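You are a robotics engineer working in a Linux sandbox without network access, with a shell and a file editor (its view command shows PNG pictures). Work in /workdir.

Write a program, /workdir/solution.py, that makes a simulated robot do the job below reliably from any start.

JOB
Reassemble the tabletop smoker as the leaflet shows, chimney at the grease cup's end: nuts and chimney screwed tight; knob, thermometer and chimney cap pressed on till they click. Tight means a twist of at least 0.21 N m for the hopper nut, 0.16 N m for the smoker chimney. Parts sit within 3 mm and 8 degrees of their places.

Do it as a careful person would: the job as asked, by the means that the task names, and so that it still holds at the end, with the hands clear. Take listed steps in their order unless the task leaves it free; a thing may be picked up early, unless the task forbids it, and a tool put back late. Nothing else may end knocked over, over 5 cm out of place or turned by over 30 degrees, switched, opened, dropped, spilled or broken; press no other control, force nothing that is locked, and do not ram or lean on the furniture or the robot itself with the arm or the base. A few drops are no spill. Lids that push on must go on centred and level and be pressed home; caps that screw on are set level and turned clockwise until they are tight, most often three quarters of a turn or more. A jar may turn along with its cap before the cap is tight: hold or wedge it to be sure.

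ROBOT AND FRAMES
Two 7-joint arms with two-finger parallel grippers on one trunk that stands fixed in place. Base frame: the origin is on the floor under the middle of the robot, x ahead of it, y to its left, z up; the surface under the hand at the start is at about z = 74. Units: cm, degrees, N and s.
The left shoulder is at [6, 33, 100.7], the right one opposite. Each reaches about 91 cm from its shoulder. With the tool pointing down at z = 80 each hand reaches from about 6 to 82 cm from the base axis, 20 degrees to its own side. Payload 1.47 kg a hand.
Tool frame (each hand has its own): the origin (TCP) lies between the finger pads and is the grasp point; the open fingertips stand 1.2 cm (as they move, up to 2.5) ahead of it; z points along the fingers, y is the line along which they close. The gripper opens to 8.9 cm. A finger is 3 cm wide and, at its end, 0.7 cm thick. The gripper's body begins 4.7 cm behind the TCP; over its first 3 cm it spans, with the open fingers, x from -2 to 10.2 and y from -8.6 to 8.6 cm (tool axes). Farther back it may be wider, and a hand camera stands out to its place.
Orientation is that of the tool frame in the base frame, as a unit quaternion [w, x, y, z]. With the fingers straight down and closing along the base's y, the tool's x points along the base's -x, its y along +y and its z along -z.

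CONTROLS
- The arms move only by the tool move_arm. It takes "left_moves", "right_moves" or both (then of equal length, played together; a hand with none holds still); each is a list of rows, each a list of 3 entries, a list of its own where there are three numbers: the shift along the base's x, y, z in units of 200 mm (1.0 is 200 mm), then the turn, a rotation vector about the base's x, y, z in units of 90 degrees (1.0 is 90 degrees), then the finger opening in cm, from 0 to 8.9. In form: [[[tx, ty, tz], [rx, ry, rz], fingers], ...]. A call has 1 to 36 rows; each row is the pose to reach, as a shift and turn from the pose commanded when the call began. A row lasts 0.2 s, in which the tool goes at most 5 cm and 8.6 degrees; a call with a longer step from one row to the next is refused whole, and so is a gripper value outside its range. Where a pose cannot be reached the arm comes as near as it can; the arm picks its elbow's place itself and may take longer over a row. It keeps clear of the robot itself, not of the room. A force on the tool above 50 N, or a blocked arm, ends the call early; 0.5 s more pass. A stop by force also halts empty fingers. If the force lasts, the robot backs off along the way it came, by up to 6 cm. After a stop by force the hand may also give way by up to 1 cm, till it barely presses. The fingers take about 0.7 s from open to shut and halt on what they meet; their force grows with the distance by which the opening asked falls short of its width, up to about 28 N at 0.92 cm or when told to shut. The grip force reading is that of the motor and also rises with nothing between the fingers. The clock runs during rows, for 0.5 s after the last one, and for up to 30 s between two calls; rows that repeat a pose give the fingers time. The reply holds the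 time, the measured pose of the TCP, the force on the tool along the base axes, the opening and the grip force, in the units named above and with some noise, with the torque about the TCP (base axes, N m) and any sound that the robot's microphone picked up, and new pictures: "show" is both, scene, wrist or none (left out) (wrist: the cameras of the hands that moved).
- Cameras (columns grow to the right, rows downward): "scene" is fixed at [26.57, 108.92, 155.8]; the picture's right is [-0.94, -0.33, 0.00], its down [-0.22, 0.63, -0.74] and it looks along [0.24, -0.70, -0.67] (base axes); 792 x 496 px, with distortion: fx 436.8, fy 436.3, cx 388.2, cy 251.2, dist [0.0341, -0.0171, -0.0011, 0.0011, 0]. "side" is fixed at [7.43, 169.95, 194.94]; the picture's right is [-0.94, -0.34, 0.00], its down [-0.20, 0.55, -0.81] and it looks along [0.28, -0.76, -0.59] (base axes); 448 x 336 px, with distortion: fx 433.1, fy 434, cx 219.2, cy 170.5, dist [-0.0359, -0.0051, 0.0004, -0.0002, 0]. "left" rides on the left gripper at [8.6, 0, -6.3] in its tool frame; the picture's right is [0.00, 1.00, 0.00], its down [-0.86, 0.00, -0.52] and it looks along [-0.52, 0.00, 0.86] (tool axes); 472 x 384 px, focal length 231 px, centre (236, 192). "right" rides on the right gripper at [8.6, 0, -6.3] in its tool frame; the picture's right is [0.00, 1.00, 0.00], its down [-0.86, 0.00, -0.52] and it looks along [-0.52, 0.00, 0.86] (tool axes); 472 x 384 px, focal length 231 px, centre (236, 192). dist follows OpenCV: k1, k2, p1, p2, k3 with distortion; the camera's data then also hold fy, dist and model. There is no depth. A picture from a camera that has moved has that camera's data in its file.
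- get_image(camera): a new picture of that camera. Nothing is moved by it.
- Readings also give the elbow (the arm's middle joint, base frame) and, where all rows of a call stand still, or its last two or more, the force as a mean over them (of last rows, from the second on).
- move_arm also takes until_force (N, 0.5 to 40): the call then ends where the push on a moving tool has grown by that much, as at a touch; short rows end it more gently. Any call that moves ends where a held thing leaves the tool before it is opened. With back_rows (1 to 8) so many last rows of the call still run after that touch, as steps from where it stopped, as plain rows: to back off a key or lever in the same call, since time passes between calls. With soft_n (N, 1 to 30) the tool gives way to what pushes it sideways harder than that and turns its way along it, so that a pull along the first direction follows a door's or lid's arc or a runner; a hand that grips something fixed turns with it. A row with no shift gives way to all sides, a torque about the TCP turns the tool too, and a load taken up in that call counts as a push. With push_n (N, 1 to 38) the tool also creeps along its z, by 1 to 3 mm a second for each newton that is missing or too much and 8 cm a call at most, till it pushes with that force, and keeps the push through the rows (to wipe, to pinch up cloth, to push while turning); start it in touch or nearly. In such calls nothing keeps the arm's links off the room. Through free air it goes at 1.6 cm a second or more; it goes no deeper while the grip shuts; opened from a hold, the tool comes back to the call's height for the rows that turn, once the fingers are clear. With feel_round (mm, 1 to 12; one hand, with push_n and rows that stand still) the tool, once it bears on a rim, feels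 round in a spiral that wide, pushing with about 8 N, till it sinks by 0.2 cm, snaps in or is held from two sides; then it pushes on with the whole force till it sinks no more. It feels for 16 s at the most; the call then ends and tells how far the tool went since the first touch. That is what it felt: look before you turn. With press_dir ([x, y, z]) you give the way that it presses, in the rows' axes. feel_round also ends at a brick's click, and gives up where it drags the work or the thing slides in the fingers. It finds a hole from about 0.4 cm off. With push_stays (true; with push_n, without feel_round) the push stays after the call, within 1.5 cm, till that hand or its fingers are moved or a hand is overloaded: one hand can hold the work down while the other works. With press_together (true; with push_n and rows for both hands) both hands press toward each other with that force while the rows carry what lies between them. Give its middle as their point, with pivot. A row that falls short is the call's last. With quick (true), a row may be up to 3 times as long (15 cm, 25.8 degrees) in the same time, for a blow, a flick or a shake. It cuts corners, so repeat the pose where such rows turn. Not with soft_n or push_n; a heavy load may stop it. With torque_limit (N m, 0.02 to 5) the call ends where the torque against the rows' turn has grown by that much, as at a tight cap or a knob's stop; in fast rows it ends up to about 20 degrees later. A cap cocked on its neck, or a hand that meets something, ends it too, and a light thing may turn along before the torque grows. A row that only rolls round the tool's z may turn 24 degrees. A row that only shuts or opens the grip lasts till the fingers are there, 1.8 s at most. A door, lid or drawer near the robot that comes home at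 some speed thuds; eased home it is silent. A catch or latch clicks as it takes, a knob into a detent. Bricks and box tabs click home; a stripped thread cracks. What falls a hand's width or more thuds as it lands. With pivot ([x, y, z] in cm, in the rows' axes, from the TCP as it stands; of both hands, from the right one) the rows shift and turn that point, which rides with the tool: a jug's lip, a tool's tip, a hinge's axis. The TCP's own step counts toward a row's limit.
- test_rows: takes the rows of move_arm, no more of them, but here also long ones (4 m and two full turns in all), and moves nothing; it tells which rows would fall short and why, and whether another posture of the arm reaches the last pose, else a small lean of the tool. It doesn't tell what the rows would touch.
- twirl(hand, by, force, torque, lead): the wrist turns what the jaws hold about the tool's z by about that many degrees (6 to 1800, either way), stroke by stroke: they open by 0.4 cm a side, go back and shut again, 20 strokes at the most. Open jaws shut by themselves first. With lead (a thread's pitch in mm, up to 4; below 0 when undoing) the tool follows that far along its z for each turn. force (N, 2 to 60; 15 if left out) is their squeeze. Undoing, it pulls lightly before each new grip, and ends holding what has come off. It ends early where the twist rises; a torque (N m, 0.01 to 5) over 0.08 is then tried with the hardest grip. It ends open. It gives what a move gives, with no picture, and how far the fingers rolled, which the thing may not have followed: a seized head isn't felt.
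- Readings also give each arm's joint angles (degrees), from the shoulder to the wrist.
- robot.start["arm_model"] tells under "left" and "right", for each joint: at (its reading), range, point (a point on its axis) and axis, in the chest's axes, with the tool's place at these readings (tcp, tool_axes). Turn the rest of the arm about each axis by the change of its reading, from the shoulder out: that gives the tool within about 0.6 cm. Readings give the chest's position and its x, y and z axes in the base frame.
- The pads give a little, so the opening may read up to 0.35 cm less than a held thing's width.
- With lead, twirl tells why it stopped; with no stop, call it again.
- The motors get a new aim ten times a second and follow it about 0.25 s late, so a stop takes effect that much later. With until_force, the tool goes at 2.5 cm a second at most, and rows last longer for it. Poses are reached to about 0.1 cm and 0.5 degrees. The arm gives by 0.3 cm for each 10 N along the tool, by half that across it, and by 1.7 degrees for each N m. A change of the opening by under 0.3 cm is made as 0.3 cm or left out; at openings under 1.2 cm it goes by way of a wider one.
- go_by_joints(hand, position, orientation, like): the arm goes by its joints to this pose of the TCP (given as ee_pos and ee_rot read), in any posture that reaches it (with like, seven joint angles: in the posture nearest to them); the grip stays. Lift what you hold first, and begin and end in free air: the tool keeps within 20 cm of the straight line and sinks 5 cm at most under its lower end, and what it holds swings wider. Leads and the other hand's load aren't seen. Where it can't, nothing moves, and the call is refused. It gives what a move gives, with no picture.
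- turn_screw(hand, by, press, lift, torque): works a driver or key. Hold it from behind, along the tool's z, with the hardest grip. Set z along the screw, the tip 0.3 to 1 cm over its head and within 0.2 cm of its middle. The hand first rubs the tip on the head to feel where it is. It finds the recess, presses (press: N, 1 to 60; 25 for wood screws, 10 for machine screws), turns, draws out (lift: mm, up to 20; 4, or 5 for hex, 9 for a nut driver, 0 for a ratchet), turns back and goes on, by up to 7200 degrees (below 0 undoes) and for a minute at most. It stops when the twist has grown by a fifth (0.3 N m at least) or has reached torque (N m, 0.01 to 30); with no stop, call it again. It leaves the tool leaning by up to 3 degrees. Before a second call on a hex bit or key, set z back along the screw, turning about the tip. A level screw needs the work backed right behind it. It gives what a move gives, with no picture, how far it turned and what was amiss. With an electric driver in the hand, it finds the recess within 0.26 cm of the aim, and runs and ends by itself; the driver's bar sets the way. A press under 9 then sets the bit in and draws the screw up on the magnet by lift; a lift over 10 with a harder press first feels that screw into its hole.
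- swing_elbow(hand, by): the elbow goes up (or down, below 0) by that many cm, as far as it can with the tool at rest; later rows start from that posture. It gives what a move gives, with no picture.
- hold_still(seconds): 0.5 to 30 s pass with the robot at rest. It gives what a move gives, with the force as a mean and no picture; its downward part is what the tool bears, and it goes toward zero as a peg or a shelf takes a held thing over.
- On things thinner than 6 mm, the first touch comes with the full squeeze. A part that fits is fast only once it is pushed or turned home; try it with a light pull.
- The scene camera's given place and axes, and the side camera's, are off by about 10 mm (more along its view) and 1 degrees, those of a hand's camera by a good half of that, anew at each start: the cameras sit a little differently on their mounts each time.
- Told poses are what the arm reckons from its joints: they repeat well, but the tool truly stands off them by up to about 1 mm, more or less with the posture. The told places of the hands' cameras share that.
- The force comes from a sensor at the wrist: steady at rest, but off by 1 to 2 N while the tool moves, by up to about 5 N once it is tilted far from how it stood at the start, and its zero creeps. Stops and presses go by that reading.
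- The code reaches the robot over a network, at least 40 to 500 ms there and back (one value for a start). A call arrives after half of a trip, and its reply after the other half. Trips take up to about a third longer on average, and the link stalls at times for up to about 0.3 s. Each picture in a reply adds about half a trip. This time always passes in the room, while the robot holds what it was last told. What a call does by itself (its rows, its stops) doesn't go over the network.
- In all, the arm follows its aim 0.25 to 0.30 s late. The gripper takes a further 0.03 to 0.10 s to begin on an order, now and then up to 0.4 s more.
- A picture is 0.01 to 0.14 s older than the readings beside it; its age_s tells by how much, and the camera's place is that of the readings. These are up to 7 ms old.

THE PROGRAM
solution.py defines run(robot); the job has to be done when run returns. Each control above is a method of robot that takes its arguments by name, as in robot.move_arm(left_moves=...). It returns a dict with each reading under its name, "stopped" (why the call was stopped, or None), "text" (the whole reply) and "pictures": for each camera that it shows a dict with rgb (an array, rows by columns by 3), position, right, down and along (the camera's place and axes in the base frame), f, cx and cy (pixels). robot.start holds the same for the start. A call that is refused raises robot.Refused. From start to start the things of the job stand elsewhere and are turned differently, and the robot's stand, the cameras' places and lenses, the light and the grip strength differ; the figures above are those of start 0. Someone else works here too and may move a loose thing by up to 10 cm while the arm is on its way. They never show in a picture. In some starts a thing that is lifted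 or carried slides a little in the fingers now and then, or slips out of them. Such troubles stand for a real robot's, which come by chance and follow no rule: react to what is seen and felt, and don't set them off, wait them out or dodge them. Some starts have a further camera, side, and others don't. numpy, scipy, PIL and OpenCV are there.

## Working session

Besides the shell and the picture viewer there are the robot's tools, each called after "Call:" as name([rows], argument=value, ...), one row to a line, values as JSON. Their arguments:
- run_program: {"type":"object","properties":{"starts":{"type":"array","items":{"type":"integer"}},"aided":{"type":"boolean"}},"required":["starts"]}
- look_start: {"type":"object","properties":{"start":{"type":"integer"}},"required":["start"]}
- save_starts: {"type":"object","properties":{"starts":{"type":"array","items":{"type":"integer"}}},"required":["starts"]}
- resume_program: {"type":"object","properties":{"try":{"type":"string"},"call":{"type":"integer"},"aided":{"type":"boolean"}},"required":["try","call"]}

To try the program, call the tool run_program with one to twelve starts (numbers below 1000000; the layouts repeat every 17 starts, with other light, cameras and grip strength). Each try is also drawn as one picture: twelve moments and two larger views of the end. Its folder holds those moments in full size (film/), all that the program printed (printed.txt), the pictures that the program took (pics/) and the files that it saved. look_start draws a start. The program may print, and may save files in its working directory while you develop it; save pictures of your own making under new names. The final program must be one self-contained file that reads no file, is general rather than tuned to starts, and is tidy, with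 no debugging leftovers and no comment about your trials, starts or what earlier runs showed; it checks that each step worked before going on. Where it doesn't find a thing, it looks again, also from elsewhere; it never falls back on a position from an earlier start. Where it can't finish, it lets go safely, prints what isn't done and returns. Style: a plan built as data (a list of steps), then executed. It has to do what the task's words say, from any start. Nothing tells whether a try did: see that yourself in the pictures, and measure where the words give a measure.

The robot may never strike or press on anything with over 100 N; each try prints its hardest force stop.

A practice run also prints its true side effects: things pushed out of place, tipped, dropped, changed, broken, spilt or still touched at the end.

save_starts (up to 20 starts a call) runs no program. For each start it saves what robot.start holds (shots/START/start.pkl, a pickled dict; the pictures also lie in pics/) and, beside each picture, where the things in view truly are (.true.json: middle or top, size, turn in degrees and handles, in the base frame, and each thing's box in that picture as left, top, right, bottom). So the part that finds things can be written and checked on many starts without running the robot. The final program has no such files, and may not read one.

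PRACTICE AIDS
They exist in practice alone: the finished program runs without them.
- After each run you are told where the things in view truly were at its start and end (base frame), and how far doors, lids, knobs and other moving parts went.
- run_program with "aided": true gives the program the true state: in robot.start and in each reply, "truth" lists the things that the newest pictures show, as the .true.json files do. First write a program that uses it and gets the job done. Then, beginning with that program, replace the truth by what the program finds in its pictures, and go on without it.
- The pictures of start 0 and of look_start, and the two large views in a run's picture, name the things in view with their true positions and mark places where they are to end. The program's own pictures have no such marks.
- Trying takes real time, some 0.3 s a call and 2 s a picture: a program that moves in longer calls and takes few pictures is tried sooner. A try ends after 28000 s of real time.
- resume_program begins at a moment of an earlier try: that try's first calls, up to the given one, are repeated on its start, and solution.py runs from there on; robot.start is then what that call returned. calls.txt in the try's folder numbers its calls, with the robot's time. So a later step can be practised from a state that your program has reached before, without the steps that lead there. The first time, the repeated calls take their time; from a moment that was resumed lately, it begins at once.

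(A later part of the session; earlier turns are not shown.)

View /workdir/v/b.png

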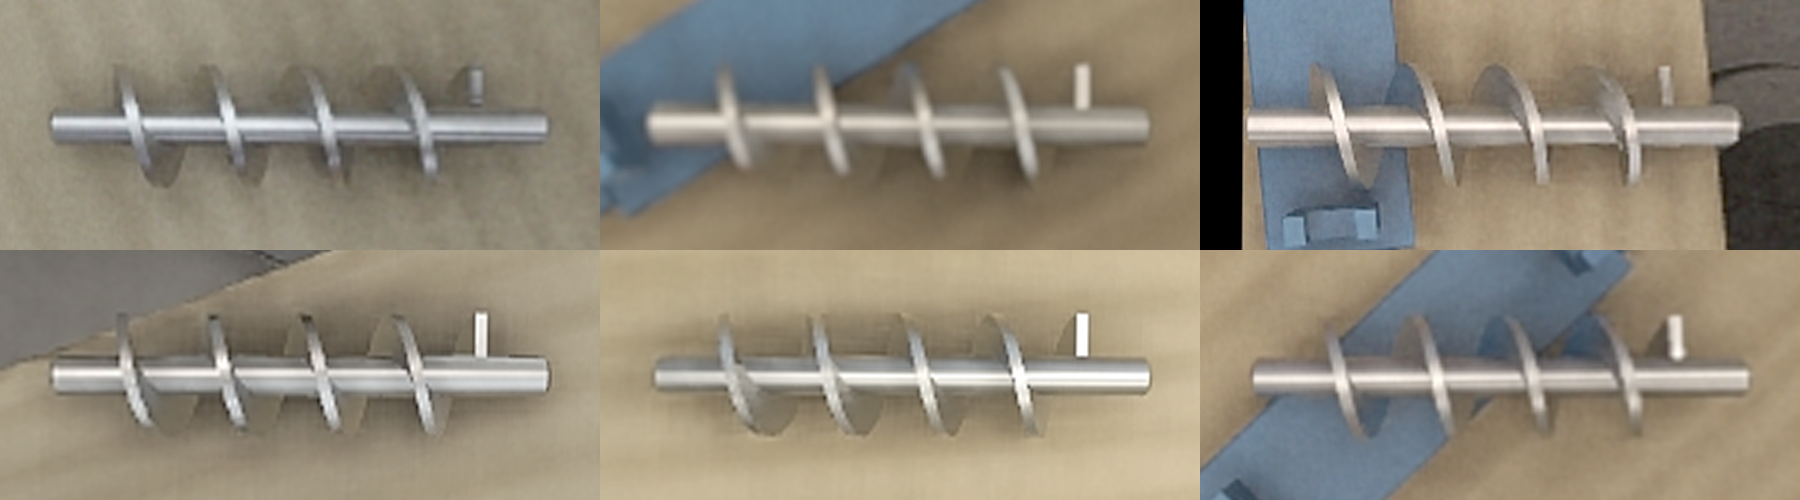

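View /workdir/v/a.png

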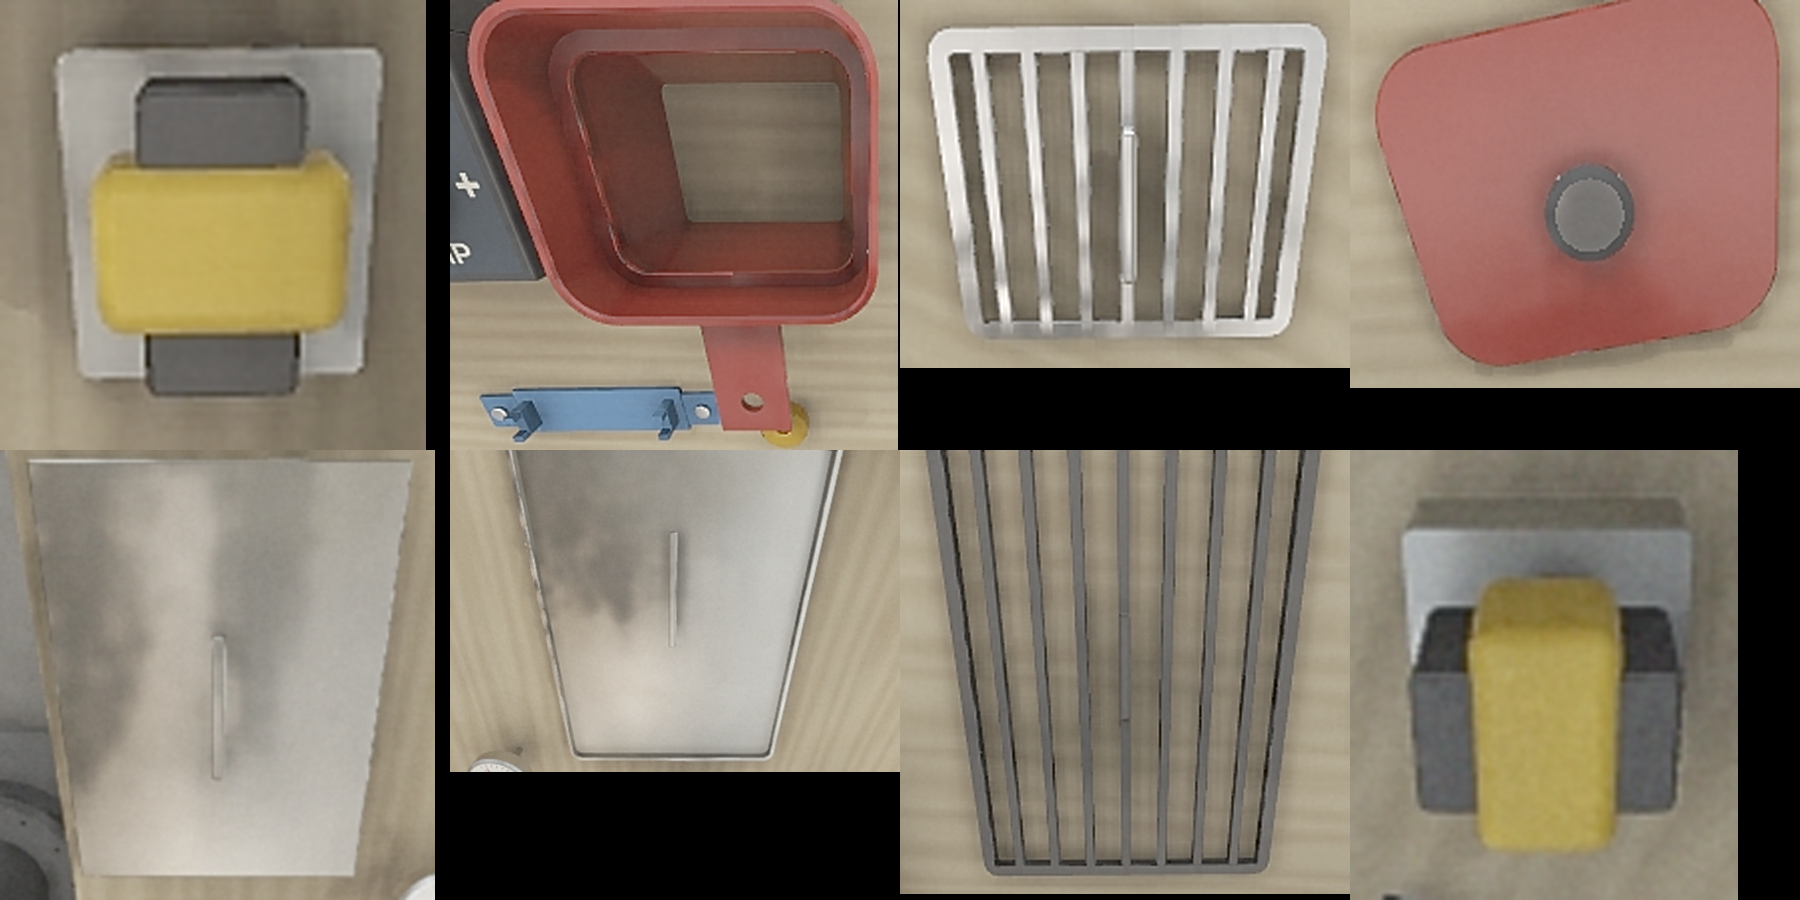

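```bash
cd /workdir && ls && wc -l src/*.py dev/*.py && cat src/00_head.py src/10_mesh.py src/20_models.py
```

```text
build.sh
dev
old
pics
runs
shots
solution.py
src
src_014
start0
tools
v
   106 src/00_head.py
   124 src/10_mesh.py
   159 src/20_models.py
   146 src/30_arm.py
   352 src/40_see.py
   333 src/50_scene.py
   295 src/60_plan.py
   504 src/70_job.py
    22 dev/det.py
    12 dev/e1.py
    22 dev/e2.py
    13 dev/fing.py
    87 dev/lib.py
    45 dev/lib0.py
    44 dev/log.py
    53 dev/m_parts.py
    33 dev/m_smoker.py
    46 dev/pfit.py
    28 dev/plan.py
    14 dev/plot.py
    18 dev/t.py
    17 dev/top.py
    58 dev/x1.py
    21 dev/x2.py
  2552 total
"""Reassemble the tabletop smoker with two arms and their wrist cameras.

Lengths are in cm, angles in degrees, poses are 4 x 4 matrices in the base frame.
"""
import contextlib
import itertools
from collections import namedtuple

import cv2
import numpy as np
from scipy.optimize import least_squares
from scipy.spatial.transform import Rotation

UP = np.array([0.0, 0.0, 1.0])
TABLE = 74.0


class Trouble(Exception):
    """A step did not come out as it should."""


# ---------------------------------------------------------------- poses

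def turn(vector):
    """Rotation matrix of a rotation vector."""
    return cv2.Rodrigues(np.radians(np.asarray(vector, float)))[0]


def turn_vector(matrix):
    return Rotation.from_matrix(matrix).as_rotvec(degrees=True)


def frame(position, axes=None):
    matrix = np.eye(4)
    matrix[:3, 3] = position
    if axes is not None:
        matrix[:3, :3] = axes
    return matrix


def at(x=0.0, y=0.0, z=0.0, yaw=0.0):
    return frame([x, y, z], turn([0, 0, yaw]))


def inverse(pose):
    return frame(-pose[:3, :3].T @ pose[:3, 3], pose[:3, :3].T)


def carry(pose, points):
    return np.asarray(points, float) @ pose[:3, :3].T + pose[:3, 3]


def shifted(pose, shift):
    return frame(pose[:3, 3] + shift, pose[:3, :3])


def nudged(pose, change):
    """The pose shifted by change[:3] and turned about its origin by change[3:]."""
    return frame(pose[:3, 3] + change[:3], turn(change[3:]) @ pose[:3, :3])


def turned_about(pose, point, angle):
    """The pose turned about the upright line through a point."""
    return at(*point, yaw=angle) @ at(*-point) @ pose


def turn_between(first, second):
    return turn_vector(second[:3, :3] @ first[:3, :3].T)


def close_to(first, second, distance, angle):
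    return length(first[:3, 3] - second[:3, 3]) < distance and length(turn_between(first, second)) < angle


def bearing(vectors):
    return np.degrees(np.arctan2(vectors[..., 1], vectors[..., 0]))


def yaw_of(pose):
    return bearing(pose[:3, 0])


def tilt_of(pose):
    return float(np.degrees(np.arccos(np.clip(pose[2, 2], -1, 1))))


def heading(angle):
    return np.array([np.cos(np.radians(angle)), np.sin(np.radians(angle)), 0.0])


def wrap(angle, period=360.0):
    return (angle + period / 2) % period - period / 2


def length(vector):
    return float(np.linalg.norm(vector))


def ramp(values, low, high):
    return np.clip((values - low) / (high - low), 0, 1)


def unit(vectors):
    return vectors / (np.linalg.norm(vectors, axis=-1, keepdims=True) + 1e-12)


# ---------------------------------------------------------------- solids

def outline(z, width, depth, radius=0.0):
    """A level rectangle with rounded corners."""
    corners = np.array([[1, 1], [-1, 1], [-1, -1], [1, -1]]) * [width / 2 - radius, depth / 2 - radius]
    steps = np.linspace(0, 90, 6) if radius else [0]
    return np.array([[x, y, z] + radius * heading(90 * k + a) for k, (x, y) in enumerate(corners) for a in steps])


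def loft(colour, rings, place=None):
    """A skin over rings that follow one another; a ring shrunk to a point closes it."""
    rings = np.array(rings)
    return [(colour, rings if place is None else carry(place, rings))]


def capped(rings):
    return [np.broadcast_to(rings[0].mean(0), rings[0].shape), *rings,
            np.broadcast_to(rings[-1].mean(0), rings[-1].shape)]


def lathe(colour, profile, place=None, sides=24):
    """A solid of revolution from (radius, z) pairs."""
    circle = np.array([heading(a) for a in np.arange(sides) * 360 / sides]) * (1 + 3.3 / sides ** 2)
    return loft(colour, [circle * radius + z * UP for radius, z in profile], place)


def rod(colour, radius, low, high, place=None):
    return lathe(colour, [(0, low), (radius, low), (radius, high), (0, high)], place, 24 if radius > 0.7 else 16)


def block(colour, width, depth, low, high, place=None, radius=0.0):
    return loft(colour, capped([outline(z, width, depth, radius) for z in (low, high)]), place)


def cushion(colour, width, depth, low, high, radius):
    """A block whose upright and upper edges are rounded."""
    rings = [outline(high - radius * (1 - sine), width - 2 * radius * (1 - cosine), depth - 2 * radius * (1 - cosine),
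                     radius * cosine + 0.001) for cosine, sine, _ in map(heading, np.linspace(0, 90, 5))]
    return loft(colour, capped([outline(low, width, depth, radius)] + rings))


def fence(colour, width, depth, wall, low, high, radius, place=None):
    """A rectangular wall, given by its outside."""
    inner = (width - 2 * wall, depth - 2 * wall, max(radius - wall, 0.05))
    return loft(colour, [outline(low, width, depth, radius), outline(high, width, depth, radius),
                         outline(high, *inner), outline(low, *inner)], place)


def pipe(colour, radius, path):
    """A round bar along a path in the x-z plane."""
    path = np.array([[x, 0, z] for x, z in path], float)
    along = unit(np.gradient(path, axis=0))
    circle = np.array([heading(a)[:2] for a in np.arange(16) * 22.5]) * radius
    return loft(colour, [p + circle @ [np.cross([0, 1, 0], t), [0, 1, 0]] for p, t in zip(path, along)])


class Solid:
    """A triangle mesh that tells which of its edges a camera sees."""

    def __init__(self, skins):
        vertices, faces, colours, edges, count = [], [], [], [], 0
        for colour, rings in skins:
            levels, n = rings.shape[:2]
            index = count + np.arange(levels * n).reshape(levels, n)
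            after = np.roll(index, -1, 1)
            quad = len(faces) + np.arange((levels - 1) * n).reshape(levels - 1, n)
            faces += np.stack([index[:-1], after[:-1], after[1:], index[1:]], -1).reshape(-1, 4).tolist()
            colours += [colour] * quad.size
            edges.append(np.stack([index[:-1], index[1:], quad, np.roll(quad, 1, 1)], -1).reshape(-1, 4))
            edges.append(np.stack([index[1:-1], after[1:-1], quad[:-1], quad[1:]], -1).reshape(-1, 4))
            vertices.append(rings.reshape(-1, 3))
            count += levels * n
        self.vertices = v = np.concatenate(vertices)
        faces, edges = np.array(faces), np.concatenate(edges)
        self.normals = unit(np.cross(v[faces[:, 2]] - v[faces[:, 0]], v[faces[:, 3]] - v[faces[:, 1]]))
        self.edges = edges[np.linalg.norm(v[edges[:, 0]] - v[edges[:, 1]], axis=1) > 1e-4]
        self.sharp = (self.normals[self.edges[:, 2]] * self.normals[self.edges[:, 3]]).sum(1) < 0.87
        triangles = np.concatenate([faces[:, :3], faces[:, [0, 2, 3]]])
        corners = v[triangles]
        area = np.linalg.norm(np.cross(corners[:, 1] - corners[:, 0], corners[:, 2] - corners[:, 0]), axis=1) / 2
        self.triangles, self.areas = triangles[area > 1e-5], area[area > 1e-5]
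        self.colours = np.array(colours * 2)[area > 1e-5]
        self.middle = (v.min(0) + v.max(0)) / 2
        self.radius = np.linalg.norm(v[:, :2], axis=1).max()
        self.bound = np.linalg.norm(v - self.middle, axis=1).max()
        self.probes = self.surface_points(60)[0]
        self.dust = self.surface_points(int(30 * area.sum()))[0].astype(np.float32)

    def hides(self, eye, points, slack=0.12):
        """Which points lie behind this solid as seen from the eye (all in the solid's frame)."""
        a, b, c = (self.vertices[self.triangles] - eye).transpose(1, 0, 2)
        volume = (a * np.cross(b, c)).sum(1)
        sides = [(np.cross(p, q) * np.sign(volume)[:, None]).T.astype(np.float32) for p, q in ((a, b), (b, c), (c, a))]
        rays = points - eye
        rays = (rays - slack * unit(rays)).astype(np.float32)
        u, v, w = (rays @ side for side in sides)
        return ((u > 0) & (v > 0) & (w > 0) & (u + v + w > np.abs(volume))).any(1)

    def contour(self, eye, spacing):
        """Points on the creases and silhouettes in view, as (first vertex, second vertex, share of the way)."""
        start, end = self.vertices[self.edges[:, 0]], self.vertices[self.edges[:, 1]]
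        facing = [((eye - start) * self.normals[self.edges[:, k]]).sum(1) > 0 for k in (2, 3)]
        shown = (facing[0] != facing[1]) | (self.sharp & facing[0])
        ends = np.cumsum(np.linalg.norm(end - start, axis=1) * shown)
        marks = np.arange(spacing / 2, ends[-1], spacing)
        which = np.searchsorted(ends, marks)
        share = 1 - (ends[which] - marks) / np.linalg.norm(end - start, axis=1)[which]
        points = start[which] + share[:, None] * (end - start)[which]
        seen = ~self.hides(eye, points + 0.03 * unit(sum(self.normals[self.edges[which, k]] for k in (2, 3))))
        return self.edges[which[seen], 0], self.edges[which[seen], 1], share[seen]

    def outline_points(self, eye, spacing):
        first, second, share = self.contour(eye, spacing)
        along = self.vertices[second] - self.vertices[first]
        return self.vertices[first] + share[:, None] * along, unit(along)

    def surface_points(self, count):
        """Evenly spread points on the surface, with their colours."""
        ends = np.cumsum(self.areas)
        k = np.arange(count) + 0.5
        which = np.searchsorted(ends, k / count * ends[-1])
        s, t = np.sqrt(k * 0.7548777 % 1)[:, None], (k * 0.5698403 % 1)[:, None]
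        a, b, c = self.vertices[self.triangles[which]].transpose(1, 0, 2)
        return a * (1 - s) + b * s * (1 - t) + c * s * t, self.colours[which]


# ---------------------------------------------------------------- the smoker and its parts
# The smoker's frame lies on the table under the middle of the firebox, x toward the deck.
# A part's frame lies under the middle of its foot.

WOOD, STEEL, DARK, RED, YELLOW, BLUE, WHITE = range(7)
SIGNS = (1, -1)
ON_SIDE = frame([0, 0, 0], turn([0, 90, 0]))


def smoker_base():
    skins = fence(DARK, 26.62, 18.62, 0.36, 2.28, 13.44, 1.17) + block(DARK, 26.5, 18.5, 2.3, 2.9, radius=1.17)
    for k in SIGNS:
        skins += block(STEEL, 24.7, 0.75, 11.3, 11.6, at(0, k * 8.575))
        skins += block(STEEL, 1.1, 12, 9.2, 9.5, at(k * 12.4))
        skins += block(STEEL, 13.14, 0.34, 2.9, 3.6, at(0, k * 5.4))
        skins += block(DARK, 18.4, 7.67, 2.3, 6.85, at(22.55, k * 6.89))
        skins += lathe(STEEL, [(0.68, 6.85), (0.68, 13.9), (0.4, 13.9), (0.4, 16), (0.25, 16.2), (0, 16.2)],
                       at(19.5, k * 9.2), 16)
        skins += block(STEEL, 0.6, 1.55, 4, 5.4, at(19.5 + k * 4.5))
        for j in SIGNS:
            skins += block(STEEL, 0.34, 1.4, 2.9, 3.6, at(j * 6.4, k * 4.54))
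            skins += block(STEEL, 0.6, 0.45, 4, 6.65, at(19.5 + k * 4.5, j))
    skins += block(DARK, 1.09, 6.1, 2.3, 6.85, at(13.9)) + block(DARK, 7.19, 6.1, 2.3, 6.85, at(28.15))
    skins += block(DARK, 10.1, 6.1, 2.3, 4, at(19.5))
    skins += lathe(DARK, [(3.15, 2.9), (3.15, 3.5), (2.9, 3.5), (2.9, 2.9)])
    skins += fence(STEEL, 5.45, 5.85, 0.25, 6.85, 7.95, 0.5, at(28.3))
    skins += fence(STEEL, 6.42, 2.8, 0.25, 6.85, 8.17, 0.5, at(28.3, 8.2))
    skins += rod(STEEL, 0.27, 6.85, 8.05, at(28.3, -7.3))
    return skins + lathe(DARK, [(0, 2.37), (2.7, 2.37), (2.7, 4.55), (2.4, 4.55), (2.4, 2.7), (0, 2.7)], at(-16.8))


def beaker(radius, height, wall):
    inner = radius - wall
    return lathe(STEEL, [(0, 0), (radius, 0), (radius, height), (inner, height), (inner, wall), (0, wall)])


def grille(colour, width, depth, high, rim, bar, pitch, fin):
    skins = fence(colour, width, depth, rim, 0, high, 0.68) + block(colour, bar, fin, high, 2.4)
    return skins + sum((block(colour, bar, depth - 2 * rim, 0, high, at(k * pitch)) for k in range(-3, 4)), [])


def auger():
    section = [(0.28, 0.11), (1.24, 0.11), (1.24, -0.11), (0.28, -0.11)]
    flight = [[r * heading(z * 200) + (z + dz) * UP for r, dz in section] for z in np.linspace(-3.8, 3.8, 57)]
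    return rod(STEEL, 0.32, -4.93, 4.93, ON_SIDE) + loft(STEEL, flight, ON_SIDE)


def hopper():
    skins = loft(RED, [outline(0, 7.7, 6.0, 0.7), outline(0, 8.3, 6.6, 1), outline(4.05, 11.02, 9, 1.9),
                       outline(9, 11.02, 9, 1.9), outline(9, 10.38, 8.4, 1.6), outline(6.07, 10.38, 8.4, 1.6),
                       outline(6.07, 9.14, 7.25, 0.96), outline(4.05, 9.14, 7.25, 0.96)])
    for k in SIGNS:
        skins += block(RED, 3.18, 6.3, 6.57, 7.04, at(0, k * 7.65))
        skins += lathe(RED, [(0.5, 7.04), (0.49, 7.06), (0.48, 7.04)], at(0, k * 9.2), 16)
    return skins


def hood():
    skins = loft(RED, capped([outline(0.5, 26.56, 18.56), outline(3.48, 26.56, 18.56), outline(6.68, 26.56, 11.63)]))
    skins += lathe(STEEL, [(2.28, 6.68), (2.28, 7.95), (1.85, 7.95), (1.85, 6.68)], at(9.2, -1.2))
    skins += lathe(STEEL, [(0.92, 6.68), (0.92, 7.08), (0.28, 7.08), (0.28, 6.68)], at(-8.8, 1.2))
    arch = [(3.5, 6.68), (3.5, 9), (3.2, 9.7), (2.5, 10)]
    return skins + pipe(DARK, 0.66, [(-x, z) for x, z in arch] + arch[::-1])


def hand(gap, margin=0.0):
    """The fingers and the front of the gripper's body, in the tool's frame."""
    tip = fingertip(gap) + margin
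    skins = block(DARK, 7, 15, -8, -5.4 + margin, at(-0.7))
    for k in SIGNS:
        def section(z, width, inner, outer):
            return outline(z, width + 2 * margin, outer - inner + 2 * margin) + [0, k * (gap + inner + outer) / 2, 0]
        skins += loft(DARK, capped([section(tip - 3.9 - margin, 3.2, 0, 1.1), section(tip, 3.1, 0, 0.7)]))
        skins += loft(DARK, capped([section(tip - 7.5, 3, 0.5, 4.1), section(tip - 4.9, 3, 0.4, 3.6),
                                    section(tip - 3.9 - margin, 3, 0.3, 2.2)]))
    return skins


def fingertip(gap):
    """How far the fingertips stand ahead of the TCP."""
    return np.sqrt(5.5 ** 2 - (gap / 2 - 0.894) ** 2) - 3.004


SHAPES = {
    "smoker": smoker_base(),
    "cradle": block(BLUE, 10.4, 3.2, 0, 0.4) + block(BLUE, 14.8, 2.2, 0, 0.25)
    + sum((block(BLUE, 0.5, 1.8, 0.4, 1.6, at(k * 4.4)) for k in SIGNS), [])
    + sum((block(BLUE, 0.5, 0.4, 1.6, 2.4, at(k * 4.4, j * 0.7)) for k in SIGNS for j in SIGNS), []),
    "leaflet": block(STEEL, 18.5, 42, 0, 0.3, at(9.25))
    + block(STEEL, 35, 42, -0.2, 0, frame(0.3 * UP, turn([0, -60, 0])) @ at(17.5)),
    "stand": block(BLUE, 6, 4.4, 0, 2.6) + block(BLUE, 10.4, 2.2, 0, 0.25),
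    "knob": lathe(STEEL, [(0, 1.1), (0.33, 1.1), (0.33, 0), (1.48, 0), (1.48, 1.5), (1.29, 1.75), (0, 1.75)]),
    "fan": cushion(DARK, 5.55, 1.96, 0, 5.55, 0.15) + rod(STEEL, 0.95, -1, 1, at(z=2.78, yaw=90) @ ON_SIDE),
    "motor": block(STEEL, 4.62, 5.02, 0, 1.76) + block(DARK, 3.95, 2.32, 1.76, 4.35)
    + cushion(YELLOW, 2.18, 3.75, 2.2, 4.52, 0.3),
    "auger": auger(),
    "hopper": hopper(),
    "nut": lathe(YELLOW, [(0.43, 0), (1, 0), (1, 0.36), (1.46, 0.36), (1.46, 1.41), (0.43, 1.41), (0.43, 0)]),
    "guard": grille(STEEL, 9.46, 7.45, 0.3, 0.52, 0.35, 1.18, 3.2),
    "cover": block(RED, 11.2, 9.2, 0.5, 0.75, radius=2)
    + lathe(DARK, [(0.9, 0.75), (0.9, 1.85), (1.19, 1.85), (1.19, 2.88), (0, 2.88)]),
    "cup": beaker(2.2, 4.76, 0.2),
    "pot": beaker(2.8, 3.6, 0.2),
    "plate": lathe(DARK, [(0, 0), (2.43, 0), (2.43, 0.32), (0.5, 0.32), (0.5, 3.9), (0, 3.9)]),
    "baffle": block(STEEL, 11.94, 9.92, 4.68, 4.88) + block(STEEL, 4, 0.26, 4.88, 6.25)
    + sum((block(STEEL, 11.94, 0.2, 0, 4.68, at(0, k * 4.86)) for k in SIGNS), []),
    "pan": fence(STEEL, 25.25, 15.55, 0.2, 0, 0.88, 0.82) + block(STEEL, 25.15, 15.45, 0, 0.26, radius=0.82)
    + block(STEEL, 6, 0.28, 0.26, 1.85),
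    "grate": grille(DARK, 12.6, 17.5, 0.45, 0.55, 0.4, 1.57, 3.4),
    "hood": hood(),
    "thermometer": lathe(WHITE, [(0, 0), (0.25, 0), (0.25, 2.8), (2.1, 2.8), (2.1, 3.6), (1.92, 3.88), (0, 3.88)]),
    "chimney": lathe(STEEL, [(1.5, 0), (1.8, 0), (1.8, 6.55), (1.5, 6.55), (1.5, 0)])
    + lathe(STEEL, [(0, 6.5), (0.6, 6.5), (0.6, 7.2), (0.29, 7.2), (0.29, 8.46), (0, 8.46)], sides=16),
    "cap": lathe(DARK, [(0, 0), (2.61, 0), (2.61, 0.12), (1, 1.2), (1, 2.36), (0, 2.36)]),
}
SOLIDS = {kind: Solid(skins) for kind, skins in SHAPES.items()}


def resting(solid, pose):
    """The pose, shifted so that the solid's middle is over the origin and its lowest point at height 0."""
    return shifted(pose, -np.r_[carry(pose, solid.middle)[:2], carry(pose, solid.vertices)[:, 2].min()])


def toppled(kind, angle, yaw=0):
    """A part tipped over by this angle, and the 360 degrees after which it looks the same."""
    return resting(SOLIDS[kind], frame([0, 0, 0], turn([0, angle, 0])) @ at(yaw=yaw)), 360


def tipping_angle(solid):
    """Let go at a smaller tilt than this, a solid falls back on its foot."""
    heights = solid.vertices[:, 2] - solid.vertices[:, 2].min()
    return np.degrees(np.arctan2(np.abs(solid.vertices[heights < 0.05, :2]).max(0).min(), solid.probes[:, 2].mean()))


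# How each thing may rest on the table, and after how many degrees of yaw it looks the same (0: always).
UPRIGHT = np.eye(4)
ROUND = ("knob", "nut", "cup", "pot", "plate", "thermometer", "chimney", "cap")
RESTS = {kind: [(UPRIGHT, 0 if kind in ROUND else 180)] for kind in SHAPES}
RESTS.update({kind: [(UPRIGHT, 360)] for kind in ("smoker", "hood")})
RESTS["leaflet"] = [(at(yaw=-40), 80)]
RESTS["chimney"].append(toppled("chimney", 90))
RESTS["auger"] = [(at(z=height), 180) for height in (1.3, 1.65, 2.0)]
# Further ways in which a part may lie after a fall.
FALLEN = {kind: [toppled(kind, 90)] for kind in ("cup", "pot", "knob", "nut")}
FALLEN.update({
    "thermometer": [toppled("thermometer", 57), (toppled("thermometer", 180)[0], 0)],
    "cap": [toppled("cap", 126), (toppled("cap", 180)[0], 0)],
    "plate": [toppled("plate", 118)],
    "fan": [toppled("fan", 90, 90)],
    "motor": [toppled("motor", 97), toppled("motor", 104, 90), toppled("motor", 180)],
    "guard": [toppled("guard", 155)],
    "baffle": [toppled("baffle", 90), toppled("baffle", 90, 90)],
    "hopper": [toppled("hopper", 41, 90), toppled("hopper", 90)]})
# Turns after which a part looks much the same.
ALIKE = {kind: frame(height * UP, turn([0, 180, 0]))
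         for kind, height in (("chimney", 6.55), ("cup", 4.76), ("pot", 3.6), ("knob", 1.75), ("nut", 1.41))}
ALIKE["hood"] = at(yaw=180)
```

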